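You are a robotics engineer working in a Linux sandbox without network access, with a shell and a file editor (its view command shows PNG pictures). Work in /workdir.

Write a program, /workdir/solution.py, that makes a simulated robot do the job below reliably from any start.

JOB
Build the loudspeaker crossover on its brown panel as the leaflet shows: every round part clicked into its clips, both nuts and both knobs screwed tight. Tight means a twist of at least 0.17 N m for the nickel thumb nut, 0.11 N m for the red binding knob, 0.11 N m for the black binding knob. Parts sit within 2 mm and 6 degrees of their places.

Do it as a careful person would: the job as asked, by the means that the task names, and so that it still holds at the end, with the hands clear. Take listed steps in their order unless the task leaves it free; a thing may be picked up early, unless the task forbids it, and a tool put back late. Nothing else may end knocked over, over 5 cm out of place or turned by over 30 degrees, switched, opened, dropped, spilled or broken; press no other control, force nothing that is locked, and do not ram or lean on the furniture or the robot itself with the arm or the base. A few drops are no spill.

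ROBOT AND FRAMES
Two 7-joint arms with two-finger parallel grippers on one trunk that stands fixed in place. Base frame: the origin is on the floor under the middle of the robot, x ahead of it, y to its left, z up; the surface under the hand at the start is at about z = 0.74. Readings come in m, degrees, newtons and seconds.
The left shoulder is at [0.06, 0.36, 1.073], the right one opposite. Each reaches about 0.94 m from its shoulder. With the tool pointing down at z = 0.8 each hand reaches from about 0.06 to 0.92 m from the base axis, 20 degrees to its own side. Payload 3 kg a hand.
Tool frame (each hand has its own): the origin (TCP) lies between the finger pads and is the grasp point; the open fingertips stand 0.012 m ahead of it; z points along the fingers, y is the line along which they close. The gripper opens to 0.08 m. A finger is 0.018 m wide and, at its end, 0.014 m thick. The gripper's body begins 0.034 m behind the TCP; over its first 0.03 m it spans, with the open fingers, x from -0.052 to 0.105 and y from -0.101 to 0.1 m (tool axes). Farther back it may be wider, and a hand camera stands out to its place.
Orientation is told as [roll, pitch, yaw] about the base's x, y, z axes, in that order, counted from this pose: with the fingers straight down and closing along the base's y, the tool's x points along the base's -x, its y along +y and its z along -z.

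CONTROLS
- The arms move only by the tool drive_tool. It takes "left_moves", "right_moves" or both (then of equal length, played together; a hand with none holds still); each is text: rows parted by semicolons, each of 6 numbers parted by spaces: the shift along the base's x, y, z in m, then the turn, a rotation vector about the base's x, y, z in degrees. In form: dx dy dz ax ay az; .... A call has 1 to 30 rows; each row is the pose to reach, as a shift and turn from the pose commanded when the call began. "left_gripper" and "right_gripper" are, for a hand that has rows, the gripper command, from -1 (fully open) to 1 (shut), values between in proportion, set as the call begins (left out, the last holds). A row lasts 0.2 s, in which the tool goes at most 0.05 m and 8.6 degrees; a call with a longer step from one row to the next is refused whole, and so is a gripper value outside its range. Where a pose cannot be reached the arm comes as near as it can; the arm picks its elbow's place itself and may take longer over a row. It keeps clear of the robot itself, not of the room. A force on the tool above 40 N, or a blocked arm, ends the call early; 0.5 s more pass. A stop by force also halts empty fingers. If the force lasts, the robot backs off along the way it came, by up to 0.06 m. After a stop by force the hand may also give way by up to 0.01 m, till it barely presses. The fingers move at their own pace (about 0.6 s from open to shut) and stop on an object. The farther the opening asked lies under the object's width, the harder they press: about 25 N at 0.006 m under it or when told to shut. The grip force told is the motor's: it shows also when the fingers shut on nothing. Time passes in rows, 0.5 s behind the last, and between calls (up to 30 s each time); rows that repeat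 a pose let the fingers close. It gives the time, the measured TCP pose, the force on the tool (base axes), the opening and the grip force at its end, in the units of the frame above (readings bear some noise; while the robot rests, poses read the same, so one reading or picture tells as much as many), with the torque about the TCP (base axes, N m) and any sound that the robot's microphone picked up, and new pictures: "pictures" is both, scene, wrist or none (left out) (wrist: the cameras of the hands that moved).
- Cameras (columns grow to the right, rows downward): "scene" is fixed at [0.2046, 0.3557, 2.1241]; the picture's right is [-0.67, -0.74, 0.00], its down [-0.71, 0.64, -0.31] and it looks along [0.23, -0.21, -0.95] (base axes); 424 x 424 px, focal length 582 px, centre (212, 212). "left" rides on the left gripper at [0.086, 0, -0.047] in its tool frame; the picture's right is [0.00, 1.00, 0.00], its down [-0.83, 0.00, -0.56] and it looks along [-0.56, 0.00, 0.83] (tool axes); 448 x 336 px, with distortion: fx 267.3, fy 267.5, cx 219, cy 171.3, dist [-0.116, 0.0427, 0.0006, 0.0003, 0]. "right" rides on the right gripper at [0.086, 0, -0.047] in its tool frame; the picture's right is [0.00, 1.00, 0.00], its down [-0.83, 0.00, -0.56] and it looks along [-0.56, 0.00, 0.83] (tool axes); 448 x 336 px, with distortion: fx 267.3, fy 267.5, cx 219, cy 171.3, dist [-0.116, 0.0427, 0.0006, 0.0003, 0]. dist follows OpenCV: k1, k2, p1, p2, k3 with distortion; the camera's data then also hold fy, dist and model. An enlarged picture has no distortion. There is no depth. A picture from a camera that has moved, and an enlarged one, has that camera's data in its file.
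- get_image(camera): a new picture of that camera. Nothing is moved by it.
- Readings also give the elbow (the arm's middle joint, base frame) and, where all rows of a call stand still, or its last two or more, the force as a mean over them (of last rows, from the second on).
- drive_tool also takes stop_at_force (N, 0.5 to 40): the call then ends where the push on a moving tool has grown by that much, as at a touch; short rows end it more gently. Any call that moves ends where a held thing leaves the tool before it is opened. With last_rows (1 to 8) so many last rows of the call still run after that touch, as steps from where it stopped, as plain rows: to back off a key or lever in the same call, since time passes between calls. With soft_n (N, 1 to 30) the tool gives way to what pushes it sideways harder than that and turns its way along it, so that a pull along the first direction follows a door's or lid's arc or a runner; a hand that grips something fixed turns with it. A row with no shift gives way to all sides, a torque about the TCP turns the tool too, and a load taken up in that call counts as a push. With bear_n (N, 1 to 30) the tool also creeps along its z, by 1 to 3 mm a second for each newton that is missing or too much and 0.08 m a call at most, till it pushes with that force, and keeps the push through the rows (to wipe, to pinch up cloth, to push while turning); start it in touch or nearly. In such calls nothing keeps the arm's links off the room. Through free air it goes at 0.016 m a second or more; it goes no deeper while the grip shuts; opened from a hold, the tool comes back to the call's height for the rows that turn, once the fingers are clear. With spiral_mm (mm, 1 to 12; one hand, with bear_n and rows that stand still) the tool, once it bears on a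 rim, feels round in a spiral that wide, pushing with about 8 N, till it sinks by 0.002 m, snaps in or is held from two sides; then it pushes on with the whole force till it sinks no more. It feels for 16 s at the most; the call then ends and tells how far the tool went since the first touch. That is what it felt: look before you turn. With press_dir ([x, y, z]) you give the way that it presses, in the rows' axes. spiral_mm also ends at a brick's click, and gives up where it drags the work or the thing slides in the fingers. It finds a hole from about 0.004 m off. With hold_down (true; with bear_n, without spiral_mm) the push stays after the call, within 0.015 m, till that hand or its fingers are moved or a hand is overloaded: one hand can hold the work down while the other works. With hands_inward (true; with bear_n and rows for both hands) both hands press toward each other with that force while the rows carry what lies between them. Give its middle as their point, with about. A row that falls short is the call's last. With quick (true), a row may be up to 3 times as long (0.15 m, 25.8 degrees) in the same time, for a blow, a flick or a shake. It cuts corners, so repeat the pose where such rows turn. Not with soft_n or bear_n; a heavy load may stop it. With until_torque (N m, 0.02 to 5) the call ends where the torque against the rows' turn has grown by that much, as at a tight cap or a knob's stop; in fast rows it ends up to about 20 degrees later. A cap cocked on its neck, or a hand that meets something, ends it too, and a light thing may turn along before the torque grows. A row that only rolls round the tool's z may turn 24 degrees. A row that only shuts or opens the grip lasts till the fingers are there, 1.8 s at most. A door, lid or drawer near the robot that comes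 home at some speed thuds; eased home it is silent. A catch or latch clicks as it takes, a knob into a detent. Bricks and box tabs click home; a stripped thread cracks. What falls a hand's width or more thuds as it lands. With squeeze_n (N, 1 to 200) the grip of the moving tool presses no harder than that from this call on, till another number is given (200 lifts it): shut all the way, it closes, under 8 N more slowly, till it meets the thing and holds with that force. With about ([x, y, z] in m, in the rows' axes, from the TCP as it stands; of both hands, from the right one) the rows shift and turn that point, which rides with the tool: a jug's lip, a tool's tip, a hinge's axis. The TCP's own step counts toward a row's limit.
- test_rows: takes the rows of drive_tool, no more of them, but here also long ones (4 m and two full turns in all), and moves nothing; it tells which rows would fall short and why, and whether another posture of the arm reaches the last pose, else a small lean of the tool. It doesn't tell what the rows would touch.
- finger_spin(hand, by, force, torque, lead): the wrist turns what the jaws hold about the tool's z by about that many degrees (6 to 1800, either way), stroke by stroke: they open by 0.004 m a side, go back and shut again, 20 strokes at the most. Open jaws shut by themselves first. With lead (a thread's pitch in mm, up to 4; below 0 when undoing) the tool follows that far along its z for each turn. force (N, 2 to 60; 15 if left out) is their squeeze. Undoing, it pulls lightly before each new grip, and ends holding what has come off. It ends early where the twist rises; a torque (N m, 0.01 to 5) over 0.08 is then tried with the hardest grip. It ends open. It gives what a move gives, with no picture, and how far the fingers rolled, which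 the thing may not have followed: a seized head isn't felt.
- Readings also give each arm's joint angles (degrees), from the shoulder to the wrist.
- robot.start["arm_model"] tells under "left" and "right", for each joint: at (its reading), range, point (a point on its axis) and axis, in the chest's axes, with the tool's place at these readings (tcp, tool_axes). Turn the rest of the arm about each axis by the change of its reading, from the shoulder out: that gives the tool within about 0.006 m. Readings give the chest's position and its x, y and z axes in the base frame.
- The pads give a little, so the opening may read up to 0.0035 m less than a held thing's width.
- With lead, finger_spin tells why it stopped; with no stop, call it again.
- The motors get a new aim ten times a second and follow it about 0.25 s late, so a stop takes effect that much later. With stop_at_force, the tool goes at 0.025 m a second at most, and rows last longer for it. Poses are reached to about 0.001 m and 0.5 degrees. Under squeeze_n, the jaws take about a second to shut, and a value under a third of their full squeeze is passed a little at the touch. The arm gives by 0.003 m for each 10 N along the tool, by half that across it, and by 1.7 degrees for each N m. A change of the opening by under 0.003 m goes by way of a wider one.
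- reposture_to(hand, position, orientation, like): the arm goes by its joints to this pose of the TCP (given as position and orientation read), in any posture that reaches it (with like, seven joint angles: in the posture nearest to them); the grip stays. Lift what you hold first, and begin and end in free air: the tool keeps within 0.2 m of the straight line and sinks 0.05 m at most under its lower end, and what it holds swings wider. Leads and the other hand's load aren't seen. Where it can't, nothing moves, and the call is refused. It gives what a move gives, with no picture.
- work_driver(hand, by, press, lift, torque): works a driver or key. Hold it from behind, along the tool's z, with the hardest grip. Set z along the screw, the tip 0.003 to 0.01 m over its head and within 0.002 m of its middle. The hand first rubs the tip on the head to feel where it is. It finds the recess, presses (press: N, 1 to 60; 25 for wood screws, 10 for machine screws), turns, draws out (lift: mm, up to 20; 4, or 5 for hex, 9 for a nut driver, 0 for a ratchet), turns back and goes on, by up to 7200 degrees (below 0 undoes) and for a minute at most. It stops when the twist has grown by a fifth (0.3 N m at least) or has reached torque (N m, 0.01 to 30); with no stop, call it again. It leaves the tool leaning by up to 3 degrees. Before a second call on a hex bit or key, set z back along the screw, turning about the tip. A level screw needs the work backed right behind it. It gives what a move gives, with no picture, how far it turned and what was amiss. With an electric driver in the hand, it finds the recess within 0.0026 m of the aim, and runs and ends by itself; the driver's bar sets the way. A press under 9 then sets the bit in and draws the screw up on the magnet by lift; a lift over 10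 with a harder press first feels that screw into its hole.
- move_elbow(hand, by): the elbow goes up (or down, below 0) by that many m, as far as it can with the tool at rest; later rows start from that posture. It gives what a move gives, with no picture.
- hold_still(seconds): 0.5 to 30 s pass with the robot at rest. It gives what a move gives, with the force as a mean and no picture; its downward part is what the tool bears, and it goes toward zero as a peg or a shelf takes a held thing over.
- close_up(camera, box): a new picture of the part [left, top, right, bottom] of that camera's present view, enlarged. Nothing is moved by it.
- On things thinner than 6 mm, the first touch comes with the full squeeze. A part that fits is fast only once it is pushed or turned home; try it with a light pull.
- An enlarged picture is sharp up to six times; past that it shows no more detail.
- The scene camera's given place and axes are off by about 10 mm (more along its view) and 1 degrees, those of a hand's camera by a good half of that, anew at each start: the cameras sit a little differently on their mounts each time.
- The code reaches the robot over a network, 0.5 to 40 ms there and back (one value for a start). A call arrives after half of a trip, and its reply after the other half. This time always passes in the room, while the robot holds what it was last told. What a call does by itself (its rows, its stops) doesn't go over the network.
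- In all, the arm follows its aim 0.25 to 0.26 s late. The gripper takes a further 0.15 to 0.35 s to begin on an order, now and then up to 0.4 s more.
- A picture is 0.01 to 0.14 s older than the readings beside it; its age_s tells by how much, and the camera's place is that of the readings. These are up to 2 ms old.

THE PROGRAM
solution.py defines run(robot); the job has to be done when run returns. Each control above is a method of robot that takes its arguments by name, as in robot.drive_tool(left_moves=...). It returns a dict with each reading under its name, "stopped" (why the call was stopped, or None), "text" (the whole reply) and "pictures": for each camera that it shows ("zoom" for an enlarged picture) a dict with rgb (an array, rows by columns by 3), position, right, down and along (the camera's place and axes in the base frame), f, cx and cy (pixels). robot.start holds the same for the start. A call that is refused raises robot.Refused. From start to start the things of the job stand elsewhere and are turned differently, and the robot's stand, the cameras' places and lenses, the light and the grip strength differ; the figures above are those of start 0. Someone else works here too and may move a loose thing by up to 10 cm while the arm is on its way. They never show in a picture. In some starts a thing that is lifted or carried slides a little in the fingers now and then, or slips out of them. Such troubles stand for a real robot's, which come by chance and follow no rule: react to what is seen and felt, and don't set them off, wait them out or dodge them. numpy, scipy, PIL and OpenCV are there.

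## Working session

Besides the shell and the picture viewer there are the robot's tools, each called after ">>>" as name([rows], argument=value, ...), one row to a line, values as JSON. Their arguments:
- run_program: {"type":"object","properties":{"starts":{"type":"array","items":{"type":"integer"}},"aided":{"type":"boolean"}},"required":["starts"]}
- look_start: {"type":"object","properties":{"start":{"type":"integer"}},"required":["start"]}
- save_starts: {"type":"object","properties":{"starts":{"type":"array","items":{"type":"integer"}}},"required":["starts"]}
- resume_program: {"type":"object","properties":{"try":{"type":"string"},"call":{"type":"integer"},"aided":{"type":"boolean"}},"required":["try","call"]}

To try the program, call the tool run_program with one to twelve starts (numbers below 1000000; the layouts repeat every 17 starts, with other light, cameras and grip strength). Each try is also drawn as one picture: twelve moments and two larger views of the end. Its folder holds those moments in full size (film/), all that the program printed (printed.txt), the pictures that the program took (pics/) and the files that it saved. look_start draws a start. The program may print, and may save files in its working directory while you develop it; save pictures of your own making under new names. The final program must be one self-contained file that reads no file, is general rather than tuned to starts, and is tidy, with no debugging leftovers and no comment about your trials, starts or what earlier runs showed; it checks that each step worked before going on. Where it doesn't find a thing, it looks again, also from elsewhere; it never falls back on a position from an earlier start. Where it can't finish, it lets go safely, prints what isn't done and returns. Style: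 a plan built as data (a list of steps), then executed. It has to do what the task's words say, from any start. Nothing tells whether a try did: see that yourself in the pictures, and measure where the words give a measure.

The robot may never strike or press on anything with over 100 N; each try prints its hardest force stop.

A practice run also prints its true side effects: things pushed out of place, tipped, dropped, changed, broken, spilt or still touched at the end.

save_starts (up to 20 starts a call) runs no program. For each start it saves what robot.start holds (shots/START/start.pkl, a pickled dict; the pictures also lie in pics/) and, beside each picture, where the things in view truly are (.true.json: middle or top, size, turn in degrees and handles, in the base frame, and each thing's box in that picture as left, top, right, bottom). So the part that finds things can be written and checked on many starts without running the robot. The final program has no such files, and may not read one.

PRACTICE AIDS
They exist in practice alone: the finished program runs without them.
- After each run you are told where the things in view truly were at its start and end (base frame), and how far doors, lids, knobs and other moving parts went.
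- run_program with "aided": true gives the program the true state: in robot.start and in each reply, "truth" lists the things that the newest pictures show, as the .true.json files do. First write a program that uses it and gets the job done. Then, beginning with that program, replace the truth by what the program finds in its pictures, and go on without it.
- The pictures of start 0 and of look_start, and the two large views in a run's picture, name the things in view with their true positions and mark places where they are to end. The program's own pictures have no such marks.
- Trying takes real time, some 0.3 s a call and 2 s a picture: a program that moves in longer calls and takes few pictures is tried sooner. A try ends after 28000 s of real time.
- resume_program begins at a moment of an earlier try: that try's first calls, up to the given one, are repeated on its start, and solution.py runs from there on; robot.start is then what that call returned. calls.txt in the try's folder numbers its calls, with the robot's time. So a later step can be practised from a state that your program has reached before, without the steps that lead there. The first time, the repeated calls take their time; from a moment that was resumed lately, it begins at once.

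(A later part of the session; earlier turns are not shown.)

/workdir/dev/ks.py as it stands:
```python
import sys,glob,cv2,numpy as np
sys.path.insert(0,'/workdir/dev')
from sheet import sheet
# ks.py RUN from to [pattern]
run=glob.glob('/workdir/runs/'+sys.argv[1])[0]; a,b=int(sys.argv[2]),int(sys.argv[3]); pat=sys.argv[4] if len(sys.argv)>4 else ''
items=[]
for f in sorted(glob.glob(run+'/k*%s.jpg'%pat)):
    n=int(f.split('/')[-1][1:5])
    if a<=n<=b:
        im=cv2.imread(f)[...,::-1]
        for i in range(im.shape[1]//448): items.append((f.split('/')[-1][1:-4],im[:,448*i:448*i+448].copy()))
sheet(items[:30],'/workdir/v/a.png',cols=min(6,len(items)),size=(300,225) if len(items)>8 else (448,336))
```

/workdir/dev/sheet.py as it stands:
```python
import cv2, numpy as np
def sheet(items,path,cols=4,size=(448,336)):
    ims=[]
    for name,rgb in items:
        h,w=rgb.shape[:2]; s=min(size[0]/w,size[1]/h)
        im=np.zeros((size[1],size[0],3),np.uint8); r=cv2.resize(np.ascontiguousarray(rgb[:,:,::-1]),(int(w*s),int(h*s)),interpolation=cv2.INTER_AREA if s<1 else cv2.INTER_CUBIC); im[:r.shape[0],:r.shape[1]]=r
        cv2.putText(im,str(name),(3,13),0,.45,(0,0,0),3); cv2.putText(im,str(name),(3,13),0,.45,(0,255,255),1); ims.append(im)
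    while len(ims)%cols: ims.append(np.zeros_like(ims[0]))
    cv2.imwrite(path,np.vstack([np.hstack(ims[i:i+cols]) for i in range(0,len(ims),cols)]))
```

```bash
cd /workdir && awk '$1>=193 && $1<=197 || $1>=217 && $1<=223 || $1>=256 && $1<=262 || $1>=281 && $1<=285 || $1>=329 && $1<=333' runs/021_start2/moves.txt | cut -c1-520; python3 dev/ks.py 021_start2 320 420 look
```

```text
194 135.7 l 3 [ 0.      0.0003 -0.0037  0.      0.      0.    ] {'stop_at_force': 3} -> [0.4947, -0.0442, 0.7844] [0.0, -0.7, -90.4] [-0.7, -0.4, 0.1] -0.03 0.013 28.2 [-8.0, 53.2, 52.1, 112.2, -59.5, 46.4, -11.4] None []
195 138.9 l 12 [ 0.0008 -0.     -0.012   0.      0.      0.    ] {'stop_at_force': 15} -> [0.4953, -0.0445, 0.7781] [0.1, -1.0, -90.2] [-0.7, 0.0, 1.3] 0.05 0.013 27.7 [-7.5, 53.7, 51.3, 112.0, -60.0, 45.4, -11.1] stopped in row 12 (left hand): the force on the tool changed by as much as was asked; the commanded pose now lies on the row's line, as far along as the tool got []
196 139.6 l 1 [-0.0001  0.      0.0003  0.      0.      0.    ] {} -> [0.4952, -0.0445, 0.7781] [0.1, -1.0, -90.2] [2.5, -0.8, -1.3] 0.06 0.013 27.4 [-7.5, 53.6, 51.2, 112.1, -60.1, 45.3, -11.0] None []
197 140.8 l 1 [0. 0. 0. 0. 0. 0.] {'left_gripper': 0.48750000000000004} -> [0.4946, -0.044, 0.7781] [-0.3, -0.9, -90.2] [-0.2, -0.1, 0.2] 0.03 0.021 0.0 [-7.6, 53.8, 51.4, 112.0, -59.6, 45.7, -11.3] None []
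217 155.1 l 1 [ 0.      0.0009 -0.0009  0.      0.      0.    ] {'stop_at_force': 5} -> [0.4946, -0.0461, 0.7724] [0.1, 0.0, -90.2] [0.0, 0.1, 0.0] 0.0 0.0281 0.1 [-5.8, 53.7, 49.9, 111.3, -59.6, 45.7, -10.9] None []
218 156.2 l 1 [0. 0. 0. 0. 0. 0.] {'squeeze_n': 30, 'left_gripper': 1.0} -> [0.4947, -0.0462, 0.7724] [0.1, 0.0, -90.2] [1.1, 0.9, 0.9] 0.01 0.0129 27.9 [-5.8, 53.7, 50.0, 111.3, -59.6, 45.7, -10.9] None []
219 157.9 l 6 [ 0.0003  0.0003 -0.0059  0.      0.      0.    ] {'stop_at_force': 15} -> [0.4948, -0.0462, 0.7721] [0.2, -0.2, -90.3] [-4.6, 2.6, 12.3] 0.01 0.0129 28.1 [-5.8, 53.7, 49.8, 111.3, -59.6, 45.4, -11.0] None []
220 159.7 l 6 [ 0.      0.0003 -0.0056  0.      0.      0.    ] {'stop_at_force': 15} -> [0.4949, -0.0462, 0.7672] [0.3, 0.0, -90.2] [-3.3, 5.1, 14.9] 0.02 0.0128 28.6 [-5.1, 54.1, 49.2, 110.9, -60.0, 45.2, -10.6] None []
221 160.4 l 1 [-0.0003  0.0005  0.003   0.      0.      0.    ] {} -> [0.4949, -0.0462, 0.7667] [0.2, 0.0, -90.2] [-4.5, 1.6, 8.6] 0.0 0.0128 28.4 [-5.1, 54.2, 49.1, 110.8, -59.9, 45.3, -10.8] None ['heard: snap']
222 162.2 l 1 [0. 0. 0. 0. 0. 0.] {'left_gripper': 0.49250000000000005} -> [0.4948, -0.0462, 0.7667] [0.1, 0.1, -90.2] [0.1, 0.4, -0.2] 0.01 0.0199 0.0 [-5.1, 54.1, 49.1, 110.8, -59.8, 45.4, -10.8] None []
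223 163.4 l 3 [-0.0001 -0.0001  0.035   0.      0.      0.    ] {} -> [0.4941, -0.0445, 0.7994] [0.1, 0.1, -90.2] [0.4, 0.8, -0.1] 0.01 0.0199 0.0 [-7.5, 50.4, 52.2, 112.8, -56.6, 47.0, -12.3] None []
256 185.4 l 1 [ 0.0009 -0.001  -0.0011 -0.4537 -0.     -0.    ] {} -> [0.5315, -0.047, 0.7875] [-0.3, -0.8, -90.3] [-0.3, -0.3, 0.4] 0.0 0.0129 28.4 [-6.8, 55.5, 51.4, 105.9, -57.2, 48.8, -16.3] None []
257 186.1 l 1 [ 0.     0.001 -0.     0.    -0.     0.   ] {} -> [0.5318, -0.0458, 0.7864] [-0.3, -0.8, -90.3] [1.0, -0.5, 0.3] 0.0 0.0129 28.2 [-6.9, 55.5, 51.3, 105.9, -57.3, 48.6, -16.4] None []
258 187.1 l 2 [-0.     -0.     -0.0019  0.      0.      0.    ] {'stop_at_force': 3} -> [0.5307, -0.0464, 0.7851] [-0.3, -0.8, -90.3] [0.2, -0.1, 0.3] 0.0 0.0129 28.0 [-6.8, 55.6, 51.1, 106.0, -57.4, 48.5, -16.1] None []
259 187.8 l 1 [ 0.0008  0.0003 -0.0006  0.      0.      0.    ] {'stop_at_force': 3} -> [0.5315, -0.0465, 0.7839] [-0.3, -0.8, -90.3] [-0.2, 0.3, 0.6] 0.02 0.0129 27.8 [-6.6, 55.8, 51.0, 105.8, -57.4, 48.5, -16.3] None []
260 191.0 l 12 [ 0.      0.0004 -0.0116  0.      0.      0.    ] {'stop_at_force': 15} -> [0.531, -0.0464, 0.7787] [-0.2, -1.1, -90.4] [-0.2, 1.5, 1.9] -0.04 0.0129 28.2 [-6.3, 56.1, 50.3, 105.8, -57.8, 47.6, -16.1] stopped in row 12 (left hand): the force on the tool changed by as much as was asked; the commanded pose now lies on the row's line, as far along as the tool got []
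261 191.7 l 1 [-0.      0.0001  0.0004  0.      0.      0.    ] {} -> [0.5311, -0.0464, 0.7787] [-0.3, -1.1, -90.4] [-2.9, 2.3, 0.9] -0.01 0.0129 28.3 [-6.3, 56.1, 50.4, 105.8, -57.7, 47.6, -16.2] None []
262 192.8 l 1 [0. 0. 0. 0. 0. 0.] {'left_gripper': 0.49} -> [0.5323, -0.0457, 0.7787] [-0.3, -1.1, -90.4] [-0.5, -0.3, 0.5] -0.01 0.0208 0.1 [-6.4, 56.1, 50.3, 105.7, -57.6, 47.7, -16.3] None []
281 206.0 l 1 [0. 0. 0. 0. 0. 0.] {'squeeze_n': 30, 'left_gripper': 1.0} -> [0.5334, -0.0466, 0.7776] [-19.7, -0.2, -90.6] [-0.5, 0.7, 0.2] 0.01 0.0129 27.9 [-5.9, 64.9, 54.2, 92.1, -40.9, 65.6, -31.2] None []
282 207.8 l 6 [ -0.0019   0.0006  -0.0055   0.     -15.7591   0.    ] {'stop_at_force': 15} -> [0.5316, -0.0462, 0.7764] [-4.0, -0.2, -90.4] [1.8, -0.8, 7.3] 0.04 0.0128 27.6 [-5.4, 56.9, 50.0, 103.4, -52.6, 50.5, -20.3] None []
283 209.3 l 5 [-0.0004  0.     -0.0043  0.     -3.1998  0.    ] {'stop_at_force': 15} -> [0.5314, -0.0461, 0.7725] [-0.8, 0.3, -90.4] [-3.5, 4.0, 13.2] -0.01 0.0129 28.2 [-4.7, 56.3, 49.1, 104.6, -56.6, 48.6, -16.8] None ['heard: snap']
284 210.1 l 1 [-0.0003  0.0004  0.0026  0.      0.      0.    ] {} -> [0.5313, -0.0461, 0.7725] [-0.7, 0.2, -90.4] [2.6, -1.6, 6.2] -0.03 0.0128 27.9 [-4.7, 56.2, 49.0, 104.7, -56.6, 48.5, -16.7] None []
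285 211.9 l 1 [0. 0. 0. 0. 0. 0.] {'left_gripper': 0.49250000000000005} -> [0.5313, -0.0461, 0.7725] [-0.7, 0.3, -90.4] [0.6, 0.5, 0.1] -0.01 0.0198 0.1 [-4.7, 56.2, 49.0, 104.7, -56.7, 48.5, -16.7] None []
329 242.8 l 1 [ 0.0006  0.0004 -0.0072  0.1608 -0.1189 -0.1346] {} -> [0.4766, 0.2933, 0.7931] [10.1, 0.2, -36.4] [-0.2, 0.6, 0.2] 0.0 0.0277 0.0 [-35.5, 21.6, 37.8, 146.9, -66.9, 23.2, 27.3] None []
330 243.8 l 2 [ 0.0019  0.0013 -0.0112 -0.     -0.     -0.    ] {} -> [0.4781, 0.2939, 0.782] [10.2, 0.3, -36.4] [0.3, -0.4, 0.5] -0.03 0.0277 0.0 [-33.8, 23.9, 35.7, 145.6, -70.4, 23.3, 29.9] None []
331 245.3 l 5 [ 0.0009  0.0018 -0.0089  0.      0.      0.    ] {'stop_at_force': 5} -> [0.4805, 0.2955, 0.7733] [10.2, 0.2, -36.3] [0.4, -0.1, 0.4] -0.02 0.0277 0.0 [-32.8, 25.8, 34.2, 144.4, -72.7, 23.4, 31.5] None []
332 246.4 l 4 [-0.0002  0.0009 -0.0064  0.      0.      0.    ] {'stop_at_force': 5} -> [0.4804, 0.2955, 0.7728] [10.2, 0.2, -36.3] [-0.4, 0.4, 0.7] -0.02 0.0277 0.0 [-32.7, 25.8, 34.0, 144.4, -72.9, 23.3, 31.7] stopped in row 3 (left hand): the force on the tool changed by as much as was asked; the commanded pose now lies on the row's line, as far along as the tool got []
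333 247.4 l 2 [-0.002  -0.0029  0.0197  0.      0.      0.    ] {} -> [0.4798, 0.2936, 0.792] [10.2, 0.2, -36.3] [0.1, -0.3, -0.8] -0.02 0.0277 0.0 [-34.7, 22.0, 37.1, 146.4, -66.9, 23.3, 27.2] None []
```

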